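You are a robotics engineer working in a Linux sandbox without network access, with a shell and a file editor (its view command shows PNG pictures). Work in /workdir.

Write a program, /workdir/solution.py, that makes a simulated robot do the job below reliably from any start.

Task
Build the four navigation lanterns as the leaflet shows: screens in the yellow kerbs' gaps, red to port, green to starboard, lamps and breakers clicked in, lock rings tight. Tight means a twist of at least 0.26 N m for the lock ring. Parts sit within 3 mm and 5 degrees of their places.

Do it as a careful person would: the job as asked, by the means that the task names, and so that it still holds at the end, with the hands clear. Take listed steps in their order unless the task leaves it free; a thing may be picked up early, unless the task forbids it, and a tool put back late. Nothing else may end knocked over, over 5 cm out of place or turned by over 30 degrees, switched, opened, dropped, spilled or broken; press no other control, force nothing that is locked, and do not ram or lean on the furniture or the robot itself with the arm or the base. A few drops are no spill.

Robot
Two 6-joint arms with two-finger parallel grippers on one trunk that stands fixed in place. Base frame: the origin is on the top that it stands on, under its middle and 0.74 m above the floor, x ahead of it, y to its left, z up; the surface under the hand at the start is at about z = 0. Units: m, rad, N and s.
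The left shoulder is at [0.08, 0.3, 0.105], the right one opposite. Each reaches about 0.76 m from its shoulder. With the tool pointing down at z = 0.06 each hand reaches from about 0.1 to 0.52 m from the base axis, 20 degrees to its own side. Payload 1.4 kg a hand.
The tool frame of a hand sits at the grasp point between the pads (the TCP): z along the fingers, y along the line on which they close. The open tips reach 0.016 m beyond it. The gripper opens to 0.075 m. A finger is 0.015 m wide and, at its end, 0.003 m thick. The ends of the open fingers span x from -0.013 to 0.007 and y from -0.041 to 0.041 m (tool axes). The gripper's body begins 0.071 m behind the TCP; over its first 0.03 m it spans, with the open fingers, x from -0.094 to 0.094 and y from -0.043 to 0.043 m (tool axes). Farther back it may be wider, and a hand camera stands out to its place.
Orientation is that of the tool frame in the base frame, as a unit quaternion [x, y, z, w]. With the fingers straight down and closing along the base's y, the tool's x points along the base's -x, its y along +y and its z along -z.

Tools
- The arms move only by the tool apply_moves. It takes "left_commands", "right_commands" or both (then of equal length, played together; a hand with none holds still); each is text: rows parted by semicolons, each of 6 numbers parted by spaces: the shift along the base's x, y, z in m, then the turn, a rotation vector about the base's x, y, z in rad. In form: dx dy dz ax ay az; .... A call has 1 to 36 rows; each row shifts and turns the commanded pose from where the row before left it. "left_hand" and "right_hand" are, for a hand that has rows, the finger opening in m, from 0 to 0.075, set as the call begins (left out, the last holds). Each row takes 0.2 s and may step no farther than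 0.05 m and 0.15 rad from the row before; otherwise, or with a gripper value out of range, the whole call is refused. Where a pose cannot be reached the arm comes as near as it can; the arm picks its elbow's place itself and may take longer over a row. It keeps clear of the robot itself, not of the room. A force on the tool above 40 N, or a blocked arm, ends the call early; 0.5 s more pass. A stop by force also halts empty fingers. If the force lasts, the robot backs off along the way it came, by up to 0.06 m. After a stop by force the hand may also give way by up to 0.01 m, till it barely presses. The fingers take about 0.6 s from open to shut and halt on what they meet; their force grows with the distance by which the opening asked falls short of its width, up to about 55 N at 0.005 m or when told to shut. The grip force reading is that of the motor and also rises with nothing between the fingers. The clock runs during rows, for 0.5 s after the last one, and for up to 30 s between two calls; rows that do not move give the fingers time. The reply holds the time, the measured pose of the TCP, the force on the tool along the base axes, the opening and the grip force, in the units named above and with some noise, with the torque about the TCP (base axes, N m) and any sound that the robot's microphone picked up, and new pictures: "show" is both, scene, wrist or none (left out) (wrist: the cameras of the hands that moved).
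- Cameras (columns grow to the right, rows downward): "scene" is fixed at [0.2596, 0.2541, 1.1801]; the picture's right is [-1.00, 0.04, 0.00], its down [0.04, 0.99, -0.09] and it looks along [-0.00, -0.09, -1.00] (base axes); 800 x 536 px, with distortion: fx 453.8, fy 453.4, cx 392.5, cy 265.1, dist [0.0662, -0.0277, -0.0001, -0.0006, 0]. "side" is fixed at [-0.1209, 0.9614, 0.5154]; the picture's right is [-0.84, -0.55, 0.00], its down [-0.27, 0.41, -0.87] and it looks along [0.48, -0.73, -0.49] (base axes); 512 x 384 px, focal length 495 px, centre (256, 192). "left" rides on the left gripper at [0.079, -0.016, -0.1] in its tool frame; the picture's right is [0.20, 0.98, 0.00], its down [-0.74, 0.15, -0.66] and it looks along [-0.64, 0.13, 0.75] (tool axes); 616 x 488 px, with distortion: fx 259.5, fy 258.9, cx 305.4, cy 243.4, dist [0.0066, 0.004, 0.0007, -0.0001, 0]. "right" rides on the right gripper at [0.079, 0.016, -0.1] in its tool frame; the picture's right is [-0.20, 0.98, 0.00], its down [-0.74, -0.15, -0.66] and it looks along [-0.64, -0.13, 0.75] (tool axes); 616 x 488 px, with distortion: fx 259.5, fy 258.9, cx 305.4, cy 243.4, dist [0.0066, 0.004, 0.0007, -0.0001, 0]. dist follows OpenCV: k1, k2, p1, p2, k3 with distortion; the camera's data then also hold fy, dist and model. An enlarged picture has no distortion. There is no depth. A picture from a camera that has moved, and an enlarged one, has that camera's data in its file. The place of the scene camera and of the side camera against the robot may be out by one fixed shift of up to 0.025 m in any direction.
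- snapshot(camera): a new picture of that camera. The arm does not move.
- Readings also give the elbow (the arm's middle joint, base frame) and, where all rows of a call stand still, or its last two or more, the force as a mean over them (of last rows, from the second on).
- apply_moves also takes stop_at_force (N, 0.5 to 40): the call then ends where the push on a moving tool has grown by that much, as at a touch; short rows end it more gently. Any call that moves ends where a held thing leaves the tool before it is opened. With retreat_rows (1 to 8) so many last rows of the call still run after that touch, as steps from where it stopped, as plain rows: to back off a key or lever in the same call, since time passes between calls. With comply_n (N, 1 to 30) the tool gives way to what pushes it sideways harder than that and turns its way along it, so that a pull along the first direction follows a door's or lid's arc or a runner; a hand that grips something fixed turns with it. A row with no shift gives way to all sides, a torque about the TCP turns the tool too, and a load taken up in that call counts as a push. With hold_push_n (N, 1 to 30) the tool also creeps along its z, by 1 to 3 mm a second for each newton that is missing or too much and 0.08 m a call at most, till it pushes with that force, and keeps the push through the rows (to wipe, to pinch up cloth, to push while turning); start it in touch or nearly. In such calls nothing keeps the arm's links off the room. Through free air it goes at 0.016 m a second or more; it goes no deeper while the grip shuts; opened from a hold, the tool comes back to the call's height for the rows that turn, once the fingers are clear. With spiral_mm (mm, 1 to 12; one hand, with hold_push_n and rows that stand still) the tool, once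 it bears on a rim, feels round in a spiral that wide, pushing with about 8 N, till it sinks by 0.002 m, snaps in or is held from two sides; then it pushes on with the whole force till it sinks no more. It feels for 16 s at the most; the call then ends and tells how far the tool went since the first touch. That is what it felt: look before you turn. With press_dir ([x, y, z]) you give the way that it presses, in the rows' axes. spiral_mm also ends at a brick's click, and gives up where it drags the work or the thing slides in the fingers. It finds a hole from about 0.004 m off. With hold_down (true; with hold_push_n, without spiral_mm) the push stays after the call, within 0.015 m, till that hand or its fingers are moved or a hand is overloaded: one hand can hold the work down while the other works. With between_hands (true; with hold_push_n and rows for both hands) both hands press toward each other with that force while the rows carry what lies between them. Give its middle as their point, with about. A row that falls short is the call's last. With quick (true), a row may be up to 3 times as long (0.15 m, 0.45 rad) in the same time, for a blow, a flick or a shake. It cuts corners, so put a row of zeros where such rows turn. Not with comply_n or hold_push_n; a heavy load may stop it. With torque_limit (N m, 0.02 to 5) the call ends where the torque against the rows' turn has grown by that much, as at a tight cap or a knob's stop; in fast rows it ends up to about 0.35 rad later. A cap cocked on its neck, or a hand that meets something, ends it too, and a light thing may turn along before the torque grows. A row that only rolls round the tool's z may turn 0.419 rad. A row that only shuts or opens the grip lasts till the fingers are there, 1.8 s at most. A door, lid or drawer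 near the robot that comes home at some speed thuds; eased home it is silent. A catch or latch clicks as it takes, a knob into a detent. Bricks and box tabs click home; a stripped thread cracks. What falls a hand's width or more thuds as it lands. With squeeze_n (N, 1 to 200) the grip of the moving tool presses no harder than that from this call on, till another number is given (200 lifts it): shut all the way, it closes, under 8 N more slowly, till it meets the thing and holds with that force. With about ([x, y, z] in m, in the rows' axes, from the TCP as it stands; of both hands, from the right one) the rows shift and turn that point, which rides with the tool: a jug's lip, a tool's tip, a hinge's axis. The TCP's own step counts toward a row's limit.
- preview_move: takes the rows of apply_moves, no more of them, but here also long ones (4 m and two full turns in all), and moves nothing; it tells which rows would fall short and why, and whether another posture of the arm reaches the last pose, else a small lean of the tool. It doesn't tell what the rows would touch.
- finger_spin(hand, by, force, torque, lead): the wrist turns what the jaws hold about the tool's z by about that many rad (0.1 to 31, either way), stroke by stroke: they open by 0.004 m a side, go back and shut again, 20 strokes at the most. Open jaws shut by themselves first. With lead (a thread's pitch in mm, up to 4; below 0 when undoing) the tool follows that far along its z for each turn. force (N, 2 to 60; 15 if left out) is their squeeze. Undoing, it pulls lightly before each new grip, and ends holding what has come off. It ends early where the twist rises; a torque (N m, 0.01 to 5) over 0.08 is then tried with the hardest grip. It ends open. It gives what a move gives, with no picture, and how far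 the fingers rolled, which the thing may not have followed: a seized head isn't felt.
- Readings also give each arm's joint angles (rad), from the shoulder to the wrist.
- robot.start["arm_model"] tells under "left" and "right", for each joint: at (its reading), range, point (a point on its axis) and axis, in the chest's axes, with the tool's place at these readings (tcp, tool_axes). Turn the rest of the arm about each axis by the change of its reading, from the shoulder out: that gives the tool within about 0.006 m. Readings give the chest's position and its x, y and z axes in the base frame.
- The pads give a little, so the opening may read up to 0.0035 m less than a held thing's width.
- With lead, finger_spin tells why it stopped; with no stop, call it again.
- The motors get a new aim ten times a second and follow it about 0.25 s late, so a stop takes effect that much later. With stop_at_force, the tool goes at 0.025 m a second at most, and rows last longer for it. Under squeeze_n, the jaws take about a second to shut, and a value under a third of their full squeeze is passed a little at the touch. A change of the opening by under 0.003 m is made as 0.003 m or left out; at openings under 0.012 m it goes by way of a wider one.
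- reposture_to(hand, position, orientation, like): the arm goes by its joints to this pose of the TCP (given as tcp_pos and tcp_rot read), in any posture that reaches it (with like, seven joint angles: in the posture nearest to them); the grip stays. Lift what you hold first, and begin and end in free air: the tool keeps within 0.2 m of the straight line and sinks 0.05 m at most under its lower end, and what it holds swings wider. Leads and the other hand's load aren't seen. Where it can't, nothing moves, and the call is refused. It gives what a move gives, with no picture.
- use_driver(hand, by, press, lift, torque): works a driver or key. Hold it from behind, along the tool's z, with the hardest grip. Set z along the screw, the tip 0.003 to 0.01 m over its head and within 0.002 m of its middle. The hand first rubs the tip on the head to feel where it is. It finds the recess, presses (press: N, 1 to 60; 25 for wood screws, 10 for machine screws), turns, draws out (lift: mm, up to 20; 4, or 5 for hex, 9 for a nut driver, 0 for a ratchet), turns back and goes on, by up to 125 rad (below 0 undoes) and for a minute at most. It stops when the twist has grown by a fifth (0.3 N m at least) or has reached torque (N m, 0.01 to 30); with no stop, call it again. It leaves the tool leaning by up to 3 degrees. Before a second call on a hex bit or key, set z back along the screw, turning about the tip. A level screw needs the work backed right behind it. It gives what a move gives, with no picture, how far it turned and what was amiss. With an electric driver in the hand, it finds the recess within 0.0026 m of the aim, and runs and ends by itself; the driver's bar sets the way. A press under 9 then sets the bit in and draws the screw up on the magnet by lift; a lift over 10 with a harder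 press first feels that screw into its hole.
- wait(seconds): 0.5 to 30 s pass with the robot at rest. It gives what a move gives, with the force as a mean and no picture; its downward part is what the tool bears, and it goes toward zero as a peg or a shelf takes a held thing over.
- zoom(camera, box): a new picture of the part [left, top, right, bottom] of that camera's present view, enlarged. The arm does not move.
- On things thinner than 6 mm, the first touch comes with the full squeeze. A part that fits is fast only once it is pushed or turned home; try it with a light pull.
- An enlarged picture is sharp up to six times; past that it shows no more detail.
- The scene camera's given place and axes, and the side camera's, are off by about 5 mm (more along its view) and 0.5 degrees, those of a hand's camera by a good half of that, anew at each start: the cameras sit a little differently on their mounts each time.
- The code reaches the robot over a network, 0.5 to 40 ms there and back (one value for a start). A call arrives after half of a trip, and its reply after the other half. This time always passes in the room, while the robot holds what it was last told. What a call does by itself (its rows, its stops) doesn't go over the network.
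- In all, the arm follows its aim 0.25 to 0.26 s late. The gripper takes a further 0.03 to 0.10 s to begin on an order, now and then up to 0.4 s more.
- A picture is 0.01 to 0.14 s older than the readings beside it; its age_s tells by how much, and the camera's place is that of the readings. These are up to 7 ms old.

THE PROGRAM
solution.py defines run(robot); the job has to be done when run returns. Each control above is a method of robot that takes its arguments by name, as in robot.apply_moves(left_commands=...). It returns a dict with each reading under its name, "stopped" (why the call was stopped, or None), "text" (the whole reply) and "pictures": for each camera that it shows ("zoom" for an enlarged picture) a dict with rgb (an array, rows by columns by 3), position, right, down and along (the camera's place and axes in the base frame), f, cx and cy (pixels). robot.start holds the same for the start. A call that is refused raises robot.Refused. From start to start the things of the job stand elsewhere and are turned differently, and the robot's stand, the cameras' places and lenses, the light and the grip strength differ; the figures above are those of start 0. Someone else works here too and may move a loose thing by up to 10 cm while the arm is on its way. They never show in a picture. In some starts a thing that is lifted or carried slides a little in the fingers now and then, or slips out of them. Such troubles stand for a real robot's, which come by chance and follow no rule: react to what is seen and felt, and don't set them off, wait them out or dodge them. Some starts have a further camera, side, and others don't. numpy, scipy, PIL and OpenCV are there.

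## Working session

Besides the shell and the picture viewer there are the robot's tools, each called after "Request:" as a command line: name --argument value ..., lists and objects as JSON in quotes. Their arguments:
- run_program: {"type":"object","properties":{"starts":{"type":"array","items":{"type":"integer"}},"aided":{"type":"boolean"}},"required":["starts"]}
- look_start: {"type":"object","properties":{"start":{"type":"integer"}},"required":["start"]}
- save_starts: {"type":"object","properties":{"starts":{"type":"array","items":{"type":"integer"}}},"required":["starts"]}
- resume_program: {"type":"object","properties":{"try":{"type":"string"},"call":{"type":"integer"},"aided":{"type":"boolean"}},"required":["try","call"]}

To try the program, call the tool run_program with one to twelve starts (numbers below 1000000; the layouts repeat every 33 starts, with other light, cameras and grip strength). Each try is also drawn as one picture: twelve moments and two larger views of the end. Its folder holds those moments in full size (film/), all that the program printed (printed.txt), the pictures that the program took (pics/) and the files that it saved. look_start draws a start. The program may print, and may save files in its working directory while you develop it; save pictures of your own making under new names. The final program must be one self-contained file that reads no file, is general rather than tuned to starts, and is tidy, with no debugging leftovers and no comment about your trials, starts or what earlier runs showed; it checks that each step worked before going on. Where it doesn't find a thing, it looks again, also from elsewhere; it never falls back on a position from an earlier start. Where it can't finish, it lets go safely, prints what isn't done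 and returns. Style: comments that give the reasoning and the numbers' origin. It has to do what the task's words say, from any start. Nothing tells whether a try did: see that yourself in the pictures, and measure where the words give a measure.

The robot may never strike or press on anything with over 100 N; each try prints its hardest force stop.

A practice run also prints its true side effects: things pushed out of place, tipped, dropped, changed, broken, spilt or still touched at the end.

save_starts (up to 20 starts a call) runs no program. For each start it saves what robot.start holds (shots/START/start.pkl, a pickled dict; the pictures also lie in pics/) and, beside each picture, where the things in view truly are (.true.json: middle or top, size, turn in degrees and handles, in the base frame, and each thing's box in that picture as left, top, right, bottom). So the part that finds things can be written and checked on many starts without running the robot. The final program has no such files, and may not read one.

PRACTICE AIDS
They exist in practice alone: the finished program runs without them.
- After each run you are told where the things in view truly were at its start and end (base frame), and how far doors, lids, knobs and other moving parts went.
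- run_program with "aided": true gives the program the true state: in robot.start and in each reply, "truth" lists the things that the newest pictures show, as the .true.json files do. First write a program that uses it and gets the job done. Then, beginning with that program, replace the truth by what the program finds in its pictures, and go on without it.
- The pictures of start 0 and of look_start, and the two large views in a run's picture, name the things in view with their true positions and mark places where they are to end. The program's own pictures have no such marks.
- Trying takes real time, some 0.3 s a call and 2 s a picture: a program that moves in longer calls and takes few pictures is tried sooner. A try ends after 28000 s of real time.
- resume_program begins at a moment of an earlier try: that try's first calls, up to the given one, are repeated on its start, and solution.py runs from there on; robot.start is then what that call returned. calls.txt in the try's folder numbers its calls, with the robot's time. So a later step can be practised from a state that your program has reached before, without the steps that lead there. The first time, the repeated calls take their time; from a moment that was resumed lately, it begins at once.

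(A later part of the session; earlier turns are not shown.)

```bash
cd /workdir && cat src/f_bench.py; cat x0.py; cat ed.py build.py
```

```text
# ---------------------------------------------------------------------------------------------------- the bench

BAR = Bar()
# The bar is screwed to the middle of a 0.85 by 1.4 m top with a wall at its far edge. In the bar's frame:
WALL_X, SIDE_Y = 0.42, 0.75  # other furniture may stand right beside the top
IN_USE = (-0.41, 0.38, -0.68, 0.68)
CELL = 4 * MM  # of the grid that is laid over this part of it
TABS, TABS_X = Block(30, 410, 0, 3), -25 * MM  # the steel tabs at the board's ends
BOARD_CORNERS = np.array(list(itertools.product(BOARD[:2], BOARD[2:], (0, BOARD_TOP))))


def level_grid(frame, x0, x1, y0, y1, pitch):
    x, y = np.meshgrid(np.arange(x0, x1, pitch), np.arange(y0, y1, pitch), indexing='ij')
    return carry(frame, np.stack([x, y, 0 * x], axis=-1))


def rough_bars(view):
    """Likely poses of the bar ahead of the robot, by its red-brown board round the pale lanterns and labels."""
    pitch, reach, margins = 4 * MM, 0.36, np.array([-0.11, 0.06, -0.21, 0.21])
    board = level_grid(shift(z=BOARD_TOP), *margins, pitch)
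    bare = ((board[..., 0] > -0.068) & (board[..., 0] < BOARD[1]) & (np.abs(board[..., 1]) < BOARD[3])
            & ~BAR.contains(board, 3 * MM))
    found = []
    for frame in shift(0.38) @ turn(2, np.arange(-60, 61, 3) * DEG):
        pixels = view.project(level_grid(raised(frame, BOARD_TOP), *margins + reach * np.array([-1, 1, -1, 1]), pitch))
        red, green, _ = np.moveaxis(np.log(view.sample(pixels) + 5), -1, 0)
        shown = view.shows(pixels)
        # The board's red exceeds its green by 0.3 to 0.7 (log) more than that of the bench does, or 0.15 in glare.
        brown = np.clip((red - green - np.percentile((red - green)[shown], 35) - 0.05) / 0.15, 0, 1) * shown
        scores = cv2.matchTemplate(brown.astype(np.float32), np.where(bare, 1, -0.7).astype(np.float32), cv2.TM_CCORR)
        for _ in range(3):
            _, score, _, (j, i) = cv2.minMaxLoc(scores)
            cv2.circle(scores, (j, i), 20, -1e6, -1)
            found.append((score, frame @ shift(i * pitch - reach, j * pitch - reach)))
    chosen = []
    for _, pose in sorted(found, key=lambda one: -one[0]):
        if all(np.linalg.norm(pose[:3, 3] - other[:3, 3]) > 0.04 for other in chosen):
            chosen.append(pose)
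    return chosen[:8]


def fit_bar_from_above(view, rough):
    return fit_pose([view], BAR, rough, rough, [8 * MM, 8 * MM, 25 * MM, 0.05 * DEG, 0.05 * DEG, 2 * DEG],
                    np.array([12, 8, 5, 3, 2, 1, 1]) * MM)


class Clutter:
    """An obstacle: the marked cells of the bench's grid, up to one height."""

    def __init__(self, bar, marked, top):
        self.inverse, self.top = inv(bar @ shift(IN_USE[0], IN_USE[2])), top
        self.away = np.minimum(cv2.distanceTransform((~marked).view(np.uint8), cv2.DIST_L2, 5) * CELL, 1)

    def distance(self, P):
        at = np.round(carry(self.inverse, P)[..., :2] / CELL).astype(int)
        i, j = np.moveaxis(np.clip(at, 0, np.array(self.away.shape) - 1), -1, 0)
        return np.hypot(self.away[i, j], np.maximum(P[..., 2] - self.top, 0))


class Bench:
    """What is known of the bench: the bar's pose, the parts, and everything else that is in the way."""

    def __init__(self):
        self.bar = None
        self.parts, self.fixtures, self.clutter = [], [], []
        self.unseen = None  # a Clutter of the cells that no picture has shown

    def on_bar(self, station, x=0.0, z=0.0):
        return self.bar @ shift(x, STATION_Y[station], z)

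    def loose(self, kind=None, colour=None):
        return [part for part in self.parts if not part.built and kind in (None, part.kind)
                and colour in (None, part.colour)]

    def forget(self, part):
        self.parts = [other for other in self.parts if other is not part]

    def obstacles(self, *without):
        x0, x1, _, y1 = BOARD
        found = [Prism(self.bar @ shift((x0 + x1) / 2), (x1 - x0) / 2, y1, 0, -0.05, BOARD_TOP),
                 Prism(self.bar @ shift(TABS_X), TABS.x, TABS.y, 0, -0.05, TABS.top)]
        for station in range(4):
            found += [Prism(self.on_bar(station), 0, 0, radius * MM, 0, top)
                      for radius, top in ((30, FOOT_TOP), (24.5, NECK_TOP), (17, COLLAR_TOP))]
            found.append(Prism(self.on_bar(station, HOLDER_X), 9 * MM, 15 * MM, 0, 0, HOLDER_TOP))
        return found + self.fixtures + self.clutter + [prism_round(part.shape, part.pose) for part in self.parts
                                                       if part not in without]

    def hides(self, P, without=None):
        """Whether points lie in the bar or in a part that stands on it."""
        inside = BAR.contains(carry(inv(self.bar), P), -0.4 * MM)
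        for part in self.parts:
            if part.built and part is not without:
                inside |= part.shape.contains(carry(inv(part.pose), P), 0)
        return inside

    def free_spots(self, part, arm):
        """Spots on the bench where a part may be set down for a new grip, the roomiest and handiest first."""
        x, y = np.meshgrid(np.arange(-0.27, 0.24, 0.015), np.arange(-0.58, 0.58, 0.015))
        spots = carry(self.bar, np.c_[x.ravel(), y.ravel(), np.full(x.size, 5 * MM)])
        ranges = np.array([np.linalg.norm(spots - foot, axis=1) for foot in FOOT.values()])
        room = np.min([obstacle.distance(spots) for obstacle in self.obstacles(part) + [self.unseen]]
                      + [obstacle.distance(spots) - 0.04 for obstacle in robot_stand(arm)], axis=0) - part.shape.radius
        # The arms are most nimble about 0.28 m from their feet; a spot that both reach is worth more.
        merit = (np.minimum(room, 0.06) - 0.15 * np.abs(ranges - 0.28).min(axis=0)
                 + 0.02 * np.clip((0.52 - ranges.max(axis=0)) / 0.1, 0, 1))
        merit[(room < 15 * MM) | (spots[:, 0] < 0.05) | (ranges.min(axis=0) > 0.5)] = -np.inf
        chosen = []
        while len(chosen) < 24 and np.isfinite(merit.max()):
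            chosen.append(spots[merit.argmax()])
            merit[np.linalg.norm(spots - chosen[-1], axis=1) < 0.06] = -np.inf
        return [shift(x, y) for x, y, _ in chosen]

    def swing(self, arm, q, beyond=(), **options):
        """Takes an arm to a posture by a free way."""
        arm.swing(free_path(arm, q, self.obstacles(), beyond), **options)

    def try_swing(self, arm, q):
        try:
            if joint_distance(arm.joints(), q) > 0.1:
                self.swing(arm, q)
            return True
        except Trouble:
            return False

    def has_room(self, arm, q):
        q = np.atleast_2d(q)
        return clearance(*body_balls(arm, q, arm.tool_at(q), FULLY_OPEN), self.obstacles()) > 0.015

    def cover_built(self, view):
        for part in self.parts:
            if part.built:
                view.cover(carry(part.pose, part.shape.hull))

    def search_bar(self, view):
        """Finds the bar in a picture from an arm that is not yet calibrated, and so up to 30 mm and 8 degrees off."""
        eye, fits = view.pose, []
        for roll in np.array([0, -3, 3, -6, 6]) * DEG:
            start = eye @ turn(2, roll) @ inv(eye) @ self.bar
            for pixels in likely_shifts(view, BAR, start, 0.28 * view.focal[0], 3):
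                pan, tilt = np.arctan(pixels / view.focal)
                T = eye @ turn(1, pan) @ turn(0, -tilt) @ inv(eye) @ start
                fits.append(self.fit_bar(view, T, 30 * MM, (12, 8, 5, 3, 2)))
        fit = max(fits, key=lambda fit: fit.support * fit.count ** 0.25)
        return self.fit_bar(view, fit.pose, 30 * MM, (8, 5, 5, 3, 3, 2, 1, 1))

    def fit_bar(self, view, start, doubt, reaches):
        return fit_pose([view], BAR, start, view.tool, [doubt / 2] * 3 + [doubt / 0.4] * 3, np.array(reaches) * MM,
                        expected=self.bar)

    def sight_bar(self, arm):
        """Takes a picture and corrects the arm's pose by the bar, if enough of that is in view."""
        view = arm.look()
        arm.cover_hand(view)
        self.cover_built(view)
        fit = self.fit_bar(view, self.bar, 4 * MM, (3, 2, 1, 1))
        if fit.support < 0.8:
            fit = max(fit, self.fit_bar(view, self.bar, 4 * MM, (8, 5, 3, 2, 1, 1)), key=lambda fit: fit.support)
        if DEBUG: note('sight', view, BAR, fit, self.bar, keep=fit.support < 0.7)
        if fit.support > 0.55 and fit.count > 60:
            arm.take_sighting(view, self.bar @ inv(fit.pose) @ view.pose)

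    def outlooks(self, arm, points):
        """Postures at random with the hand well clear of everything, and some points in its camera's frame in each."""
        q = np.random.default_rng(0).uniform([-2.4, -0.9, 0.6, -0.3, -0.7, -1.9], [2.4, 1.1, 2.5, 1.45, 0.7, 1.9], (30000, 6))
        tools = arm.tool_at(q)
        fit = (tools[:, 2, 3] > 0.11) & (tools[:, 2, 3] < 0.2) & (lean_of(tools) > 130 * DEG) & (slack_of(q) > 5 * DEG)
        centres, radii = body_balls(arm, q[fit], tools[fit], FULLY_OPEN)
        fit[fit] = np.minimum(clearance(centres, radii + 0.02, self.obstacles()), robot_gap(arm, centres, radii) - 0.02) > 0.025
        return q[fit], carry(inv(tools[fit] @ arm.camera_in_tool()), points)

    def viewpoints(self, arm):
        """Postures from which the hand sees the bar well, the most different ones first."""
        q, seen = self.outlooks(arm, [self.on_bar(k, HOLDER_X / 2, FOOT_TOP)[:3, 3] for k in range(4)])
        ranges = np.linalg.norm(seen, axis=-1)
        well = ((np.abs(seen[..., :2]) < seen[..., 2:] * [0.8, 0.55]).all(axis=-1) & (ranges < 0.4)).sum(axis=1)
        ranges, fit = ranges.min(axis=1), (well >= 2) & (np.abs(q[:, 5]) < 1.6)
        fit &= ranges < np.percentile(ranges[fit], 20) + 0.06
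        q, chosen = q[fit], [np.argmin(ranges[fit] - 0.03 * well[fit])]
        for _ in range(13):
            chosen.append(np.linalg.norm(q[:, None] - q[chosen], axis=-1).min(axis=1).argmax())
        return q[chosen]

    def calibrate(self, arm):
        """Fits the camera's place on the hand to four views of the fingertips, and the arm's model to eight of the bar."""
        tips, tips_found = [], False
        for q in self.viewpoints(arm):
            if len(arm.sightings) == 8 or not self.try_swing(arm, q):
                continue
            if len(tips) < 4 or not tips_found:
                tips.append(arm.look(carry(arm.tool(), OpenFingertips().points)))
                tips_found = arm.find_fingertips(tips)
            view = arm.look()
            arm.cover_hand(view)
            fit = self.search_bar(view) if len(arm.sightings) < 3 else self.fit_bar(view, self.bar, 10 * MM, (8, 5, 3, 2, 1, 1))
            if DEBUG: note('calib', view, BAR, fit, self.bar, keep=fit.support < 0.7, more=tips_found)
            if tips_found and fit.support > 0.72 and fit.count > 200:
                arm.learn(view, self.bar @ inv(fit.pose) @ view.pose)
        if len(arm.sightings) < 4:
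            raise Trouble(f'the {arm.side} arm could not be calibrated on the bar')
import pickle, time, os
np.set_printoptions(precision=1,suppress=True,linewidth=190,floatmode='fixed')
def s6(s): return np.r_[s[:3]/MM,s[3:]/DEG]
DEBUG=True
SHOWN=[0];JOB=[];CALLS=[0]
def note(tag,view,shape,fit,expected,hidden=None,keep=True,frame=None,more=''):
    SHOWN[0]+=1
    m=shift(*shape.middle) if hasattr(shape,'middle') else inv(expected)@view.tool
    if frame is None: d=step_between(expected@m,fit.pose@m)
    else: d=six_of(inv(frame)@fit.pose@inv(expected)@frame)
    print('  ',tag,f'#{SHOWN[0]} c{CALLS[0]}',round(fit.support,2),fit.count,s6(d),more)
    if keep:
        im=(255*(view.rgb[:,:,::-1]/255.)**.7).astype(np.uint8)
        for p in outline_in(view,shape,fit.pose,hidden)[1]: cv2.circle(im,tuple(np.round(p).astype(int)),1,(0,255,0),-1)
        cv2.imwrite(f'fit{SHOWN[0]:03d}_{tag}.jpg',im)
    if tag in('hold','seated','locate'):
        pickle.dump(dict(pose=view.pose,tool=view.tool,opening=view.opening,focal=view.focal,centre=view.centre,dist=view.dist,fit=fit.pose,expected=expected,call=CALLS[0],
            shape=[k for k,v in globals().items() if v is shape][0],jpg=cv2.imencode('.jpg',view.rgb,[cv2.IMWRITE_JPEG_QUALITY,95])[1]),open(f'fit{SHOWN[0]:03d}.pkl','wb'))
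def heard(reply):
    CALLS[0]+=1
    for l in reply['text'].split('\n'):
        if l.startswith(('heard','stopped')) or 'reach' in l: print(f'   !! c{CALLS[0]}',l[:200])
def route_note(part,R):
    print('  ',part,f'{part.score:.2f}',part.middle()/MM,[('LR'[t.arm],round(180-lean_of(t.takes)/DEG),round(180-lean_of(t.puts)/DEG),round(t.grip.width/MM),float(round(t.grip.doubt,1)),float(round(min(t.cost,999),1)),*map(int,t.end.pose[:2,3]/MM)) for t in R])
def survey_note(S,view,maps):
    SHOWN[0]+=1;P=S.bench.loose()
    print('   survey',f'#{SHOWN[0]} c{CALLS[0]}',view.camera,S.sure_parts(),len(S.bench.parts),[f'{p} {p.score:.2f}' for p in P if p.score<.68])
    im=view.rgb[:,:,::-1].copy();im[view.covered>0]//=2
    for p in P:
        for a in outline_in(view,p.shape,p.pose)[1]: cv2.circle(im,tuple(np.round(a).astype(int)),1,(0,255,0),-1)
        cv2.putText(im,f'{p.colour[:3]} {p.kind.name[:4]} {p.score:.2f}',tuple(np.round(view.project(p.middle())).astype(int)-40),0,len(im)/2300,(0,255,255),2)
    k=min(1,1400/im.shape[1]);cv2.imwrite(f'fit{SHOWN[0]:03d}_survey.jpg',cv2.resize(im,None,fx=k,fy=k,interpolation=cv2.INTER_AREA))
def dump(job,name='state.pkl'):
    b=job.bench;S=job.survey
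    pickle.dump(dict(bar=b.bar,parts=[(p.kind.name,p.colour,p.pose,p.score,p.built) for p in b.parts],leaflet=S.leaflet,seen=S.seen,wooden=S.wooden,strange=S.strange,correction=S.correction,
        arms=[(a.errors,a.mount,a.given_mount) for a in job.arms]),open(name,'wb'))
import builtins
_LOG=[]
def print(*a,**k):
    if not os.path.exists('/workdir/dev.py') or 'NOLOG' not in globals():
        if not _LOG: _LOG.append(open('log.txt','w'))
        builtins.print(*a,file=_LOG[0],flush=True)
        if not(a and str(a[0]).startswith(('Not done','All four','Giving','SUM'))): return
    builtins.print(*a,**k)
OFFSET=[np.zeros(2)]
def test_offset(seat): return OFFSET[0]
import os
def _p(path):
    if os.path.exists(path) and not os.path.isdir(path): return path
    return '/workdir/src/'+path+('' if path.endswith('.py') else '.py')
def sub(path,old,new):
    path=_p(path);s=open(path).read(); assert s.count(old)==1,(path,old,s.count(old)); open(path,'w').write(s.replace(old,new))
def between(path,a,b,new):
    path=_p(path);s=open(path).read(); assert s.count(a)==1,(path,a,s.count(a)); i=s.index(a); j=len(s) if b is None else s.index(b,i); open(path,'w').write(s[:i]+new+s[j:])
import glob,sys
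src=''.join(open(f).read() for f in sorted(glob.glob('/workdir/src/[a-y]_*.py')))
for f in sys.argv[1:]: src+='\n\n'+open(f).read()
open('/workdir/solution.py','w').write(src)
compile(src,'solution.py','exec')
```

```bash
cd /workdir && cat src/g_survey.py
```

```text
# -------------------------------------------------------------------------------------------------- the survey

# Each sort of part: its kind, its colour and how many there are.
SORTS = [(LAMPS, 'white', 4), (SCREENS[0], 'black', 2), (SCREENS[1], 'blue', 1), (SCREENS[2], 'grey', 1),
         (LENSES, 'red', 1), (LENSES, 'clear', 2), (LENSES, 'green', 1), (RINGS, 'black', 4),
         (BREAKERS, 'purple', 2), (BREAKERS, 'red', 1), (BREAKERS, 'orange', 1)]


def colour_maps(view, bench):
    """Which pixels show which colour; `bench` marks those that mostly show the bare bench.

    Colours are log ratios to the bench's colour round about, which cancels exposure and colour cast. The bench is
    beige, so white, grey and black things are all bluer than it (by 0.1 to 0.2), while its shadows are yellower.
    The other limits lie midway between the measured colours of the parts, the wooden holders and the bench.
    """
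    red, green, blue = np.moveaxis(np.log(view.smooth(0.8) + 8), -1, 0)
    tones = np.stack([(red + green + blue) / 3, red - green, blue - (red + green) / 2], axis=-1)
    few, bench = tones[::8, ::8], bench[::8, ::8]
    usual = np.median(few[bench], axis=0)
    bare = (bench & (np.abs(few - usual) < [0.3, 0.08, 0.15]).all(axis=-1)).astype(np.float32)[..., None]
    blurred = lambda values: np.atleast_3d(cv2.GaussianBlur(values, (0, 0), len(few) / 25))
    tones -= cv2.resize(usual + blurred((few - usual) * bare) / (blurred(bare) + 0.01), tuple(view.size))
    light, red, blue = np.moveaxis(tones, -1, 0)
    plain = (np.abs(red + 0.05) < 0.17) & (blue < 0.4)
    neutral = plain & (blue > 0.06)
    dark = neutral & (light < -0.25) | plain & (light < -0.7) & (blue > 0.03 + 0.15 * (light + 0.7))
    yellow = (blue < -0.22) & (red < -0.45 * blue) & (light > -0.6)
    white = neutral | yellow | (light > 0.15) & (red < 0.08)
    maps = {'black': dark, 'grey': (neutral | dark) & (light < 0.3), 'clear': neutral & (light > -0.3),
            'white': cv2.morphologyEx(white.view(np.uint8), cv2.MORPH_CLOSE, np.ones((3, 3))) > 0,
            'blue': (blue > 0.35) & (red < -0.1) & (red > -blue), 'green': (red < -0.3) & (blue < -0.7 * red),
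            'red': (red > 0.45) & (blue > -0.8 * red), 'purple': (red > 0.1) & (blue > 0.15),
            'orange': (red > 0.2) & (blue < -0.42) & (blue < -1.3 * red)}
    maps['any'] = np.any(list(maps.values()), axis=0)
    return {**maps, 'yellow': yellow, 'wooden': (red > 0.09) & (blue < -0.14) & (light > -0.7),
            'facing up': plain & (blue > 0.11), 'light': light}


def silhouette(view, solids, T, corner, size):
    """The pixels that some solids fill in a window of the picture."""
    mask = np.zeros(size[::-1], np.uint8)
    for solid in solids:
        pieces = solid.pieces()
        for piece in view.project(carry(T, pieces.reshape(-1, 3))).reshape(len(pieces), -1, 2):
            cv2.fillConvexPoly(mask, cv2.convexHull(np.round((piece - corner) * 8).astype(np.int32)), 1, shift=3)
    return mask


def match_blob(view, maps, kind, colour, box, level):
    """Lays a resting part over a blob of its colour. Gives the pixels gained, the share that is filled, the pose."""
    centre = np.round(box[:2] + box[2:] / 2).astype(int)
    spot = view.on_level(centre, level + 0.012)
    scale = view.scale_at(spot)
    half = int(scale * (np.linalg.norm(kind.shape.hull - kind.shape.middle, axis=1).max() + 6 * MM))
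    size = (np.maximum(box[2:] + 0.01 * scale - half, 0.016 * scale) + 2 * half).astype(int)
    corner = centre - size // 2
    window = lambda picture: cv2.warpAffine(picture.view(np.uint8), np.c_[np.eye(2), -corner], tuple(size),
                                            flags=cv2.INTER_NEAREST).astype(np.float32)
    shown = window(1 - view.covered)
    found, yellow = window(maps[colour]) * shown, window(maps['yellow']) * shown
    overlap = lambda picture, mask: cv2.matchTemplate(picture, mask.astype(np.float32), cv2.TM_CCORR)
    band = np.ones((2 * int(2 * MM * scale) + 1,) * 2, np.uint8)
    best = 0.0, 0.0, None
    for rank, rest in enumerate(kind.stands + kind.rests):
        for spin in SPINS[:1] if kind.round and abs(rest[2, 2]) > 0.9 else SPINS:
            T = shift(*spot[:2], level) @ spin @ rest
            middle = carry(T, kind.shape.middle)
            frame = view.project(middle) - half, (2 * half + 1,) * 2
            inside = silhouette(view, kind.shape.solids, T, *frame)
            filled, seen = overlap(found, 1.5 * inside - 0.5 * cv2.dilate(inside, band)), overlap(shown, inside)
            if kind is LAMPS:  # the yellow diodes, a fifth of the body's face, tell the body from the cap
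                body = silhouette(view, LAMP.solids[1:2], T, *frame)
                filled *= np.clip(overlap(yellow, 2.0 * body - inside) / (0.2 * body.sum()), 0.1, 1)
            # Of two like readings the usual rest wins, and one that is in sight.
            gain = (filled - 0.7 * (seen - filled) - 0.1 * (inside.sum() - seen)) * (0.9 if rank else 1)
            _, top, _, at = cv2.minMaxLoc(gain)
            if top > best[0]:
                best = (top, filled[at[::-1]] / inside.sum() * (0.85 if rank else 1),
                        shift(*view.on_level(corner + at + half, middle[2]) - middle) @ T)
    return best


def blobs_in(mask):
    """Numbers the connected patches of a mask, less its specks and cracks; also gives their boxes and areas."""
    mask = cv2.morphologyEx(mask.view(np.uint8), cv2.MORPH_OPEN, np.ones((2, 2)))
    return cv2.connectedComponentsWithStats(cv2.morphologyEx(mask, cv2.MORPH_CLOSE, np.ones((5, 5))))[1:3]


def overlapping(part, other):
    """Whether one part's middle lies in or next to the other: then both are readings of one thing."""
    return any(prism_round(a.shape, a.pose).distance(b.middle()) < 6 * MM for a, b in ((part, other), (other, part)))


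def those_apart(parts):
    kept = []
    for part in parts:
        if not any(overlapping(part, other) for other in kept):
            kept.append(part)
    return kept


def parts_in(view, maps, level=0.0):
    """The parts that rest on a level in the uncovered places of a view."""
    found = []
    for kind, colour, _ in SORTS:
        least = max(0.1 * np.prod(np.sort(np.ptp(kind.shape.hull, axis=0))[:2]), 6e-5)
        for stats in blobs_in(maps[colour] & (view.covered == 0))[1][1:]:
            scale = view.scale_at(view.on_level(stats[:2] + stats[2:4] / 2))
            if stats[4] < least * scale ** 2 or stats[2:4].max() > 0.16 * scale:
                continue
            gain, score, pose = match_blob(view, maps, kind, colour, stats[:4], level)
            if score > 0.4:
                part = Part(kind, colour, pose, score)
                part.pixels = silhouette(view, part.shape.solids, pose, 0, view.size).view(bool).nonzero()
                # Black and grey screens are much alike in shape, but their lit faces differ clearly.
                lit = np.percentile(np.r_[maps['light'][part.pixels][maps['facing up'][part.pixels]], -1], 75)
                if kind not in SCREENS or colour == 'blue' or (lit > -0.35) == (colour == 'grey'):
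                    found.append((gain, part))
    found = those_apart(part for _, part in sorted(found, key=lambda one: -one[0]))
    # Pieces of a bigger thing, such as a roll of tape, can look like parts. Parts fill 0.8 of their blob or more.
    blobs, stats = blobs_in(maps['any'] & (view.covered == 0))
    outlines = np.zeros_like(view.covered)
    for part in found:  # with their hollows, where the shaded bench takes on their colour
        cv2.fillConvexPoly(outlines, cv2.convexHull(np.int32(part.pixels[::-1]).T.copy()), 1)
    filled = np.bincount(blobs[outlines > 0], minlength=len(stats))
    for part in found:
        share = (filled / stats[:, 4])[np.bincount(blobs[part.pixels], minlength=2)[1:].argmax() + 1]
        part.score *= min(share / 0.8, 1) ** 2
    return [part for part in found if part.score > 0.42]


def has_gone(view, maps, part):
    """Whether a view shows the place of a part, but not its colour there."""
    inside = silhouette(view, part.shape.solids, part.pose, 0, view.size).view(bool)
    shown = inside & (view.covered == 0)
    return shown.sum() > max(0.4 * inside.sum(), 12) and maps[part.colour][shown].mean() < 0.3


# The leaflet is an A3 card that leans back on a stand behind the bar.
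LEAFLET, LEAFLET_LEAN = Block(2, 420, 0, 310), 28 * DEG


def find_leaflet(view, pale, bar):
    """The pose at which the leaflet covers most of the pale pixels, and its lower part few others.

    Its upper part may be behind the wall.
    """
    pale = cv2.morphologyEx(pale.view(np.uint8), cv2.MORPH_CLOSE, np.ones((9, 9))).view(bool)
    merits = ((LEAFLET, np.where(pale, 1, -0.5) * (view.covered == 0)),
              (Block(2, 420, 0, 80), -1.0 * (~pale & (view.covered == 0))))

    def pose(x):
        return bar @ shift(x[0], x[1]) @ turn(2, 3 * x[2]) @ turn(1, LEAFLET_LEAN)

    def covers(x):
        return sum(merit[silhouette(view, [piece], pose(x), 0, view.size) > 0].sum() for piece, merit in merits)

    x = np.array(max(itertools.product(np.arange(0.06, 0.3, 0.04), np.arange(-0.12, 0.13, 0.04), [0]), key=covers))
    for stride in np.array([20, 20, 10, 10, 10, 5, 5, 5, 2, 2, 2]) * MM:
        x = max(x + stride * np.array(list(itertools.product((0, -1, 1), repeat=3))), key=covers)
    return pose(x)


def widened(mask, by):
    """A mask of the bench's grid grown by a distance."""
    return cv2.distanceTransform((~mask).view(np.uint8), cv2.DIST_L2, 3) * CELL <= by


class Survey:
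    """The overview: finds the bar, the leaflet, the parts and whatever else stands on the bench."""

    SURE = 0.55  # the score of a part that is in full view; those of half hidden ones and of other things are lower
    CLOSE = 0.28  # beyond this range a hand's slanting view is less sure than the scene camera's
    HOLDER_HEIGHT, OTHER_HEIGHT = 18 * MM, 55 * MM  # of the wooden holders; and more than any part's

    def __init__(self, rig, bench, arms):
        self.rig, self.bench, self.arms = rig, bench, arms
        self.correction = np.eye(4)
        self.whole = self.leaflet = self.cells = self.seen = self.wooden = self.strange = None

    def picture(self, box=None):
        view = self.rig.picture('scene', box)
        view.pose = self.correction @ view.pose
        return view

    def find_bar(self):
        """Finds the bar and the leaflet. The bar's size in the picture tells how high over the bench the camera is."""
        whole = self.whole = self.picture()
        fits = [fit_bar_from_above(whole, rough) for rough in rough_bars(whole)]
        fits.sort(key=lambda fit: -fit.support * fit.count)
        # A fit that is one lantern off is almost as good in the whole view, but not in an enlarged one.
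        fit = max((fit_bar_from_above(self.picture(zoom_box(whole, carry(fit.pose, BOARD_CORNERS), 6)), fit.pose)
                   for fit in fits[:2]), key=lambda fit: fit.support)
        if DEBUG: print('bar', s6(six_of(fit.pose)), round(fit.support, 2))
        lower = shift(z=-fit.pose[2, 3])
        self.correction, self.bench.bar, whole.pose = (lower @ T for T in (self.correction, fit.pose, whole.pose))
        self.leaflet = None
        self.cover_known(whole)
        near_side = self.area_in(whole, (IN_USE[0], BOARD[1], *IN_USE[2:])) & (whole.covered == 0)
        self.leaflet = find_leaflet(whole, colour_maps(whole, near_side)['clear'], self.bench.bar)
        self.cells = level_grid(self.bench.bar, *IN_USE, CELL)
        self.seen, self.wooden, self.strange = np.zeros((3, *self.cells.shape[:2]), bool)
        self.bench.fixtures = [Prism(self.bench.bar @ shift(WALL_X + 0.5), 0.5, 1.5, 0, -1, 2),
                               *(Prism(self.bench.bar @ shift(y=side * (SIDE_Y + 0.5)), 1.5, 0.5, 0, -1, 2) for side in (-1, 1)),
                               Prism(self.leaflet @ shift(0.1), 0.104, LEAFLET.y + 5 * MM, 0, -0.01, LEAFLET.top + 0.01)]
        self.bench.clutter = [Clutter(self.bench.bar, ~self.seen, self.OTHER_HEIGHT)]
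        return fit.support

    def cover_known(self, view):
        """Covers the robot, the bar with all that is built on it, and the leaflet."""
        for arm in self.arms:
            arm.cover_body(view, arm.joints())
        for points, radius in (([(0, 0, 0.02)], 0.07), (MAST, 0.04), ([(-0.14, 0, 0.65)], 0.09)):
            view.cover_balls(carry(trunk_of(self.arms[0]), points), radius)  # the mast's foot, the mast and the head on it
        view.cover_balls(carry(self.bench.bar, BOARD_CORNERS), 3 * MM)
        view.cover_balls(carry(self.bench.bar @ shift(TABS_X), TABS.hull()), 3 * MM)
        for station in range(4):
            view.cover(carry(self.bench.on_bar(station), BAR.lantern.hull))
        self.bench.cover_built(view)
        if self.leaflet is not None:
            view.cover_balls(carry(self.leaflet, LEAFLET.hull()), 6 * MM)

    def area_in(self, view, limits):
        """The pixels that show a rectangle of the bench, given in the bar's frame."""
        pixels = np.stack(np.meshgrid(*(np.arange(1.5, length, 4) for length in view.size)), axis=-1)
        x, y, _ = np.moveaxis(carry(inv(self.bench.bar), view.on_level(pixels)), -1, 0)
        inside = (x > limits[0]) & (x < limits[1]) & (y > limits[2]) & (y < limits[3])
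        return cv2.resize(inside.view(np.uint8), tuple(view.size), interpolation=cv2.INTER_NEAREST).view(bool)

    def open_bench(self, view):
        """Covers all but the open bench; gives the cells that the view then shows."""
        self.cover_known(view)
        view.covered[~self.area_in(view, IN_USE)] = 1
        return view.shows(view.project(self.cells))

    def sharp_scene(self, wanted):
        """The scene camera's view of some cells, pieced together from enlarged pictures at 1.2 pixels a mm."""
        whole = self.picture()
        power = int(np.clip(np.ceil(1200 / whole.scale_at(self.bench.bar[:3, 3])), 2, 4))
        view, shown = whole.enlarged(power), self.open_bench(whole)
        wanted = widened(wanted & ~widened(~shown, 0.01), 0.04) & shown
        sharp = np.zeros(view.covered.shape, bool)
        for tile in np.unique((whole.project(self.cells[wanted]) / whole.size * power).astype(int), axis=0):
            size = whole.size / power * 1.04
            corner = np.clip((tile + 0.5) * whole.size / power - size / 2, 0, whole.size - size)
            sharp |= view.paste(self.picture(np.r_[corner, corner + size]))
        view.covered[~sharp] = 1
        return view

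    def take_in(self, view):
        """Brings the parts and the clutter up to date with a view; gives the cells that it shows."""
        shown, bench = self.open_bench(view), self.bench
        if shown.sum() < 100:
            return np.zeros_like(shown)
        maps = colour_maps(view, view.covered == 0)
        loose, known = parts_in(view, maps), bench.loose()
        if view.camera == 'scene':
            known = [part for part in known if not has_gone(view, maps, part)]
        else:
            for part in loose:
                if np.linalg.norm(part.middle() - view.pose[:3, 3]) > self.CLOSE:
                    part.score = min(part.score, self.SURE + 0.01)
        loose += known
        loose = those_apart(sorted(loose, key=lambda part: -part.score))
        bench.parts = [part for part in bench.parts if part.built]
        for kind, colour, count in SORTS:
            count -= sum((part.kind, part.colour) == (kind, colour) for part in bench.parts)
            bench.parts += [part for part in loose if (part.kind, part.colour) == (kind, colour)][:count]
        if DEBUG: survey_note(self, view, maps)
        low = np.clip(view.project(self.cells + 0.012 * UP).round(), 0, view.size - 1).astype(int)[..., ::-1]
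        low = tuple(np.moveaxis(low, -1, 0))
        in_view = shown & (view.covered[low] == 0)
        self.seen |= in_view
        self.wooden[in_view] = (maps['wooden'] & ~maps['red'])[low][in_view]
        for part in bench.loose():
            view.cover_balls(carry(part.pose, part.shape.hull), 6 * MM)
        self.strange[in_view] = (maps['any'] & (view.covered == 0))[low][in_view]
        solid = lambda marked: cv2.morphologyEx(cv2.morphologyEx(marked.view(np.uint8), cv2.MORPH_CLOSE, np.ones((2, 2))),
                                                cv2.MORPH_OPEN, np.ones((3, 3))).view(bool)
        bench.clutter = [Clutter(bench.bar, solid(self.wooden), self.HOLDER_HEIGHT),
                         Clutter(bench.bar, solid(self.strange), self.OTHER_HEIGHT)]
        bench.unseen = Clutter(bench.bar, ~self.seen, self.OTHER_HEIGHT)
        return shown

    def sure_parts(self):
        return (sum(part.score > self.SURE or part.built for part in self.bench.parts)
                + sum(arm.held is not None for arm in self.arms))

    def stand_aside(self, arm, worth):
        """Takes an arm to the posture in which it hides the least of some cells' worth from the scene camera."""
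        pixels = self.whole.project(self.cells)

        def hidden(q):
            self.whole.covered[:] = 0
            arm.cover_body(self.whole, q)
            return worth[~self.whole.shows(pixels)].sum()

        postures = np.array([arm.turned_out(angle, posture) for angle in np.arange(-0.8, 2.5, 0.4)
                             for posture in (FOLDED, UNFOLDED)])
        for q in sorted(postures[self.bench.has_room(arm, postures)], key=hidden)[:4]:
            if self.bench.try_swing(arm, q):
                return

    def search(self, count):
        """Looks over the bench, with the arms here and there and at last with their own cameras, for `count` parts."""
        likely = np.exp(-(np.linalg.norm(self.cells - self.bench.bar[:3, 3], axis=-1) / 0.5) ** 4)  # they lie round the bar
        worth = likely.copy()
        for _ in range(5):
            for arm in self.arms:
                self.stand_aside(arm, worth)
            shown = self.take_in(self.sharp_scene(worth > 0))
            worth *= np.where(shown, 0.1, 1) * widened(~shown, 0.035)  # a part at the edge may have been cut off
            if self.sure_parts() >= count:
                return
        worth += likely * widened(self.strange, 0.01)
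        for part in self.bench.loose():
            worth[np.linalg.norm(self.cells - part.middle(), axis=-1) < 0.03] += 10 * (part.score <= self.SURE)
        for obstacle in robot_stand(self.arms[0]) + self.bench.fixtures + self.bench.obstacles()[:2]:
            worth[obstacle.distance(self.cells) < 0] = 0
        for _ in range(10):
            if self.sure_parts() < count:
                self.look_closer(worth)

    def look_closer(self, worth):
        """Looks with a hand from where it sees most of some cells' worth, and takes that off their worth."""
        def in_sight(seen):  # the fingers fill the lower half of the picture
            x, y, z = np.moveaxis(seen, -1, 0)
            return (np.abs(x) < z) & (y > -0.8 * z) & (y < 0.1 * z) & (np.linalg.norm(seen, axis=-1) < self.CLOSE)

        some = np.random.default_rng(0).choice(worth.size, 300, p=worth.ravel() / worth.sum())
        options = []
        for arm in self.arms:
            postures, seen = self.bench.outlooks(arm, self.cells.reshape(-1, 3)[some])
            options += [(count, arm, q) for count, q in zip(in_sight(seen).sum(axis=1), postures)]
        for _, arm, q in sorted(options, key=lambda option: -option[0])[:5]:
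            if self.bench.try_swing(arm.other, arm.other.parked) and self.bench.try_swing(arm, q):
                self.look_with(arm)
                break
        worth[in_sight(carry(inv(arm.tool_at(q) @ arm.camera_in_tool()), self.cells))] *= 0.2

    def look_with(self, arm):
        view = arm.look()
        arm.cover_hand(view)
        far = np.linalg.norm(view.on_level(view.pixels()) - view.pose[:3, 3], axis=-1) > 0.45
        view.covered[far] = 1  # farther off than this, a breaker is under ten pixels wide
        self.take_in(view)

    def check(self):
        """Searches again if a part that should be in view is not: someone may have moved it."""
        view = self.picture()
        self.open_bench(view)
        maps = colour_maps(view, view.covered == 0)
        gone = [part for part in self.bench.loose() if has_gone(view, maps, part)]
        if DEBUG and gone: print('gone:', *[(str(p), p.middle()) for p in gone])
        if gone:
            self.search(self.sure_parts())
```

```bash
cd /workdir && cat src/h_hands.py
```

```text
# ------------------------------------------------------------------------------------------------------ handling

LOOK_RISE = 0.035  # from this far over its grip, the hand's camera sees a part clear of the fingers
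LEAST_RISE = 0.016  # where the arm can't go that high
CLOSE_REACHES = np.array([3, 2, 1, 0.6, 0.5]) * MM
GOOD_FIT, POOR_FIT = 0.7, 0.46  # in a close view a right fit mostly finds 0.8 of the edges, a wrong one under 0.4


def fit_resting(view, shape, expected, turns, hidden):
    """Finds a resting part within 12 mm of where it is expected, trying some turns about the vertical."""
    middle = shift(*carry(expected, shape.middle))
    tries = [middle @ turn(2, angle) @ inv(middle) @ expected for angle in turns]
    _, pixels, T = max(((*best_shift(view, shape, T, 12 * MM, hidden), T) for T in tries), key=lambda one: one[0])
    T, fits = slid(view, T, pixels, middle[:3, 3]), []
    for farther in np.array([0, -5, 5]) * MM:  # away from the bar, the hand's height may be a few millimetres off
        start = shift(*farther * unit(middle[:3, 3] - view.pose[:3, 3])) @ T
        fits.append(fit_pose([view], shape, start, shift(*carry(T, shape.middle)),
                             [5 * MM, 5 * MM, 1.5 * MM, 0.3 * DEG, 0.3 * DEG, 10 * DEG], CLOSE_REACHES, hidden, T))
        if fits[-1].support > GOOD_FIT:
            break
    return max(fits, key=lambda fit: fit.support)


def nearest_alike(kind, pose, like):
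    """Of the poses in which a part looks as it does at `pose`, the one turned least from `like`."""
    if kind.round:
        return pose @ turn(2, heading_of(pose[:3, :3].T @ like[:3, 0]))
    return max(pose @ kind.symmetries, key=lambda T: np.trace(T[:3, :3].T @ like[:3, :3]))


def padded(shape, pose, factor):
    """A shape's outline points, spread out round its middle."""
    return carry(pose, shape.middle + (shape.hull - shape.middle) * factor)


def tips_on(tool, point):
    """The pose, turned like `tool`, at which the shut fingers' lowest edge, or their flat end, is on a point."""
    ends = np.array([(FINGER_FRONT, 0, FINGER[0, 0]), (FINGER[0, 1], 0, FINGER[0, 0])])
    heights = carry(tool, ends)[:, 2]
    touching = ends[heights.argmin()] if np.ptp(heights) > MM else ends.mean(axis=0)
    return shift(*point - carry(tool, touching)) @ tool


class Hands:
    """Picks parts up and puts them down. A part that is held is not among the bench's."""

    def __init__(self, arms, bench, survey):
        self.arms, self.bench, self.survey = arms, bench, survey

    def travel(self, arm, T, rise, opening=None):
        """Takes the tool by a free way to a height over a pose, with the other arm folded away to its own side."""
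        if not self.bench.try_swing(arm.other, arm.other.parked):
            raise Trouble(f'the {arm.other.side} arm is in the way')
        if opening not in (None, arm.opening):  # first, since the robot judges a way by the fingers as they are
            arm.set_fingers(opening)
        arm.rest = np.zeros(6)
        over, at = arm.joints_for(np.array([raised(T, rise), T]))
        try:
            if not slack_of(np.array([over, at])).min() > -1 * DEG:
                raise NoWay(f'the {arm.side} arm does not reach that far')
            self.bench.swing(arm, over, [np.clip(at, JOINT_LOW, JOINT_HIGH)])
        except Trouble:
            arm.shunned.append(T)
            raise

    def place_of(self, part, obstacles):
        """Where a part lies, rated for its usual grips and, if these are awkward there, for the best odd ones too."""
        kind = part.kind
        start = Place(part.pose, LOOK_RISE).rate(kind, kind.grips, self.arms, obstacles)
        for rise in (LOOK_RISE, LEAST_RISE):
            if start.costs.min() > (3 if rise == LOOK_RISE else 20):
                costs = Place(part.pose, rise).rate(kind, kind.odd_grips, self.arms, obstacles).costs
                grips = np.r_[kind.grips, kind.odd_grips[np.unique(costs.argsort(axis=1)[:, :20])]].view(np.recarray)
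                start = Place(part.pose, rise).rate(kind, grips, self.arms, obstacles)
        return start

    def route(self, part, goal):
        """The transfers that bring a part to a place, setting it down on the way where it has to be."""
        kind, obstacles = part.kind, self.bench.obstacles(part)
        start = self.place_of(part, obstacles)
        grips = start.grips
        route, relays = [Transfer(start, goal.rate(kind, grips, self.arms, obstacles))], []
        if not np.isfinite(start.costs.min() + goal.costs.min()):
            return route
        upright, lying = ([rest for rest in kind.rests if low < rest[2, 2] <= high] for low, high in ((0.9, 1), (-0.9, 0.9)))
        spots = self.bench.free_spots(part, self.arms[0])
        # A part that stands is the easier to take again, and stays where it is put.
        for batch, rests in ((spots, upright), (spots[:8], lying), (spots[8:], lying)):
            if cost_of(route) < (2 if rests is upright else 4) * Transfer.EFFORT * len(route):
                break
            for spot, rest in itertools.product(batch, rests):
                spins = SPINS[:1] if kind.round and rests is upright else SPINS[::2]
                relays += [Place(spot @ spin @ rest, LOOK_RISE).rate(kind, grips, self.arms, obstacles) for spin in spins]
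            route = cheapest_route(start, goal, relays)
        return route

    def locate(self, arm, part):
        """Corrects a resting part's pose by a close picture."""
        view = arm.look(padded(part.shape, part.pose, 1.3))
        arm.cover_hand(view)
        for other in self.bench.parts:
            ranges = [np.linalg.norm(one.middle() - view.pose[:3, 3]) for one in (other, part)]
            if 0.04 < ranges[0] < ranges[1] - 0.015:
                view.cover(carry(other.pose, other.shape.hull))
        spins = (0,) if part.kind.round and abs(part.pose[2, 2]) > 0.9 else np.array([0, -12, 12]) * DEG
        fit = fit_resting(view, part.shape, part.pose, spins, lambda P: self.bench.hides(P, part))
        if DEBUG: note('locate', view, part.shape, fit, part.pose)
        if fit.support < POOR_FIT or fit.count < 25:
            self.bench.forget(part)
            self.survey.look_with(arm)
            raise Trouble(f'the {part} is not where it was')
        part.pose, part.score = nearest_alike(part.kind, fit.pose, part.pose), 1.0

    def pick(self, part, transfer):
        arm, rise = self.arms[transfer.arm], transfer.start.rise
        grip = inv(part.pose) @ transfer.takes
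        tools = np.array([transfer.takes, raised(transfer.takes, rise)])
        roomy = robot_gap(arm, *body_balls(arm, arm.joints_for(tools), tools, FULLY_OPEN)).min() > 0.025
        self.travel(arm, transfer.takes, rise, FULLY_OPEN if roomy else transfer.grip.opening)  # wide ones hide least
        self.locate(arm, part)
        T = part.pose @ grip
        if not slack_of(arm.joints_for(np.array([T, raised(T, rise)]))).min() > -1 * DEG:
            raise NoWay(f'the {part} lies beyond the reach of that grip')
        arm.shunned.append(T)  # till the grip has worked
        self.grasp(arm, part, T, rise, transfer.grip.width, transfer.grip.opening)
        arm.lift(rise)
        arm.shunned.pop()
        return arm

    def grasp(self, arm, part, T, rise, width, opening):
        """Comes down to the tool pose T and shuts the fingers on a part."""
        self.bench.forget(part)
        left = arm.descend(T, rise, opening=opening)
        if DEBUG: print('   at grip', s6(step_between(T, arm.tool())))
        if left > 5 * MM:
            raise Trouble(f'the fingers came down on something at the {part}')
        found = arm.set_fingers(0, part.kind.squeeze)
        if DEBUG: print(f'   gripped {found / MM:.1f} of {width / MM:.1f}', arm.read('finger_force'))
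        if not width - 5 * MM < found < width + 3 * MM:
            arm.set_fingers(free_opening(max(width, found)))
            raise Trouble(f'the fingers missed the {part}')
        if part.kind is LAMPS and abs(part.pose[2, 2]) < 0.5:  # one that lay askew has swung square to the fingers
            pads, skew = shift(*carry(T, PAD)), wrap(4 * (heading_of(T[:3, 1]) - heading_of(part.pose[:3, 2]))) / 4
            part.pose = pads @ turn(2, skew) @ inv(pads) @ part.pose
        pose = inv(arm.tool()) @ part.pose
        pose[1, 3] = (inv(T) @ part.pose)[1, 3]  # the fingers centre what they take
        arm.held, part.built = Hold(part, pose, found), False

    def measure_hold(self, arm):
        """Corrects the held part's pose in the fingers by a close picture; it may have slid and turned there."""
        hold = arm.held
        if not arm.still_holds():
            raise Trouble(f'the {hold.part} slipped out of the fingers')
        view = arm.look(padded(hold.shape, arm.tool() @ hold.pose, 1.3))
        to_tool, pads, expected = inv(view.tool), view.tool @ shift(*PAD), view.tool @ hold.pose
        upright = pads @ turn(1, np.arctan2(-pads[2, 0], -pads[2, 2]))  # a part slides up or down, if at all

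        def hidden(P):
            return in_fingers(carry(to_tool, P), view.opening, 0.7 * MM) | self.bench.hides(P)

        def fit_from(start, about):
            return fit_pose([view], hold.shape, start, upright, [1.5 * MM, 0.5 * MM, 2.5 * MM, 1.5 * DEG, 4 * DEG, 3 * DEG],
                            CLOSE_REACHES, hidden, about)

        # A picture tells little along its line of sight, so one fit built on another would drift along it.
        best = fit_from(expected, view.tool @ hold.taken)
        merit = best.support + 0.05
        for angle in (0, -12, 12, -25, 25):
            if best.support < GOOD_FIT + 0.1 * (angle == 0):
                T = pads @ turn(1, angle * DEG) @ inv(pads) @ expected
                T = slid(view, T, best_shift(view, hold.shape, T, 12 * MM, hidden)[1], pads[:3, 3], False)
                fit = fit_from(T, T)
                if fit.support - 0.15 * (angle != 0) > max(merit, 0.35):  # a turn is rare, and needs clear evidence
                    best, merit, hold.taken = fit, fit.support - 0.15 * (angle != 0), to_tool @ T
        if DEBUG: note('hold', view, hold.shape, best, expected, hidden, frame=pads)
        if best.support > 0.35:
            hold.pose = to_tool @ best.pose

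    def tool_for(self, arm, pose):
        """The tool's pose, close to its present turn, that puts the held part at `pose`."""
        return nearest_alike(arm.held.part.kind, pose, arm.tool() @ arm.held.pose) @ inv(arm.held.pose)

    def carry_over(self, arm, poses, rise, on_bar, extra=0.0):
        """Takes the held part over the handiest of some poses, each with an `extra` cost; gives that pose."""
        for _ in range(4):
            tools = poses @ inv(arm.held.pose)
            costs = extra + grip_costs(arm, tools, free_opening(arm.held.width, 7 * MM), rise, self.bench.obstacles(),
                                       on_bar, lenient=True)
            best = np.unravel_index(costs.argmin(), costs.shape)
            if not np.isfinite(costs[best]):
                break
            try:
                self.travel(arm, tools[best], rise)
                return poses[best]
            except NoWay as trouble:
                print(trouble)
        raise Trouble(f'the {arm.held.part} is not held in a way that lets it be put there')

    def release(self, arm, pose, rise):
        """Lets go of a part that has come to rest. The load comes off first, or the soft arm would spring down."""
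        part = arm.held.part
        arm.follow([arm.tool()])
        arm.set_fingers(free_opening(arm.held.width))
        arm.held, part.pose, part.score = None, pose, 1.0
        self.bench.parts.append(part)
        arm.lift(rise)

    def set_down(self, arm, poses, extra=0.0):
        """Stands the held part on the bench in the handiest of some poses."""
        pose = self.carry_over(arm, poses, LOOK_RISE, False, extra)
        self.measure_hold(arm)
        T = self.tool_for(arm, pose)
        left = arm.descend(raised(T, -2 * MM), LOOK_RISE)
        if DEBUG: print('   set down', s6(step_between(T, arm.tool())))
        if left > 10 * MM:
            arm.shunned.append(T)
            raise Trouble(f'something lies where the {arm.held.part} was to go')
        self.release(arm, T @ arm.held.pose, LOOK_RISE)

    def put_aside(self, arm):
        """Sets the held part down wherever the arm best can: at rest if it may be, else just as it is held."""
        hold, kind = arm.held, arm.held.part.kind
        rests = kind.rests + [resting(hold.shape, DOWN @ hold.pose)]
        poses = np.array(self.bench.free_spots(hold.part, arm))[:, None, None] @ SPINS[:, None] @ np.array(rests)
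        order = 0.1 * np.arange(len(poses))[:, None, None]
        self.set_down(arm, poses, np.r_[[4 - 4 * rest[2, 2] for rest in kind.rests], 15] + order)

    def free(self, part):
        """Makes a part that no hand can take easier to get at: moves a neighbour away, or else rakes a ring in."""
        apart = lambda pose: np.linalg.norm(pose[:3, 3] - part.middle())
        for other in sorted(self.bench.loose(), key=lambda other: apart(other.pose))[:5]:
            if (other is not part and other.kind is not BREAKERS and apart(other.pose) < 0.18
                    and np.isfinite(self.place_of(part, self.bench.obstacles(part, other)).costs.min())):
                for spot in [spot for spot in self.bench.free_spots(other, self.arms[0]) if apart(spot) > 0.2][:2]:
                    route = self.route(other, Place(spot @ other.kind.rests[0], LOOK_RISE))
                    if np.isfinite(cost_of(route)):
                        return self.set_down(self.pick(other, route[0]), route[0].end.pose @ other.kind.symmetries)
        if part.kind is not RINGS:
            raise Trouble('no arm can bring the part there')
        arm, stroke = self.best_rake(part)
        self.travel(arm, stroke[0], LEAST_RISE, FULLY_OPEN)
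        self.locate(arm, part)
        arm.set_fingers(0, part.kind.squeeze)
        self.rake(part, *self.best_rake(part, arm))

    def best_rake(self, part, arm=None):
        """The arm and the tool's poses with which the shut fingers, their tips in a ring, draw it to a better place.

        Rolled by a right angle the hand has its camera aside, so it can lean farther out than it can for a grip. At
        the very end of the reach the tips stop short of the ring's middle, and the fingers lie on its near wall.
        """
        obstacles, options = self.bench.obstacles(part), []
        for heading, length in itertools.product(np.arange(0, 360, 20) * DEG, (0.08, 0.13, 0.18)):
            way = np.linspace(0, length, 7)[:, None] * [np.cos(heading), np.sin(heading), 0]
            if min(obstacle.distance(part.middle() + way[1:]).min() for obstacle in obstacles) < RING.radius + 8 * MM:
                continue
            there = Place(shift(*way[-1]) @ part.pose, LOOK_RISE).rate(RINGS, RINGS.grips, self.arms, obstacles).costs.min()
            for one, roll, short in itertools.product([arm] if arm else self.arms, (-np.pi / 2, np.pi / 2), (0, 9, 18)):
                out = (part.middle() + way - one.stand()[:3, 3]) * [1, 1, 0]
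                points = part.middle() + way - short * MM * unit(out) + (0.3 * short - 2) * MM * UP
                tools = turn(2, heading_of(out))[:, None] @ turn(1, -np.arange(10, 67, 4) * DEG) @ DOWN @ turn(2, roll)
                tools[..., :3, 3] = points[:, None] - FINGER[0, 0] * tools[..., :3, 2]
                costs = grip_costs(one, tools, 0.0, LEAST_RISE, obstacles, False, lenient=one is arm)
                turned = 20 * (one is arm and abs(one.joints()[5] - roll) > 0.8)
                options.append((costs.min(axis=1).max() + min(there, 40 * np.linalg.norm(out[-1])) + 10 * length + turned
                                + short / 4, one, tools[np.arange(len(tools)), costs.argmin(axis=1)]))
        cost, *best = min(options, key=lambda option: option[0], default=[np.inf])
        if DEBUG and np.isfinite(cost): print('   rake', round(cost, 1), best[0].side, best[1][[0, -1], :3, 3].ravel() / MM, 180 - lean_of(best[1]) / DEG, best[0].joints_for(best[1][0]) / DEG)
        if not np.isfinite(cost):
            raise Trouble('no arm reaches the ring')
        return best

    def rake(self, part, arm, stroke):
        self.bench.forget(part)
        stroke = raised(stroke, -2 * MM)  # so that the fingers bear on the ring with a newton or so
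        if arm.descend(stroke[0], LEAST_RISE) < 10 * MM:
            arm.follow([T for a, b in zip(stroke, stroke[1:]) for T in line_between(a, b, 6 * MM)], pause=1)
        arm.lift(LOOK_RISE)
        arm.set_fingers(FULLY_OPEN)
        self.survey.search(self.survey.sure_parts() + 1)
```

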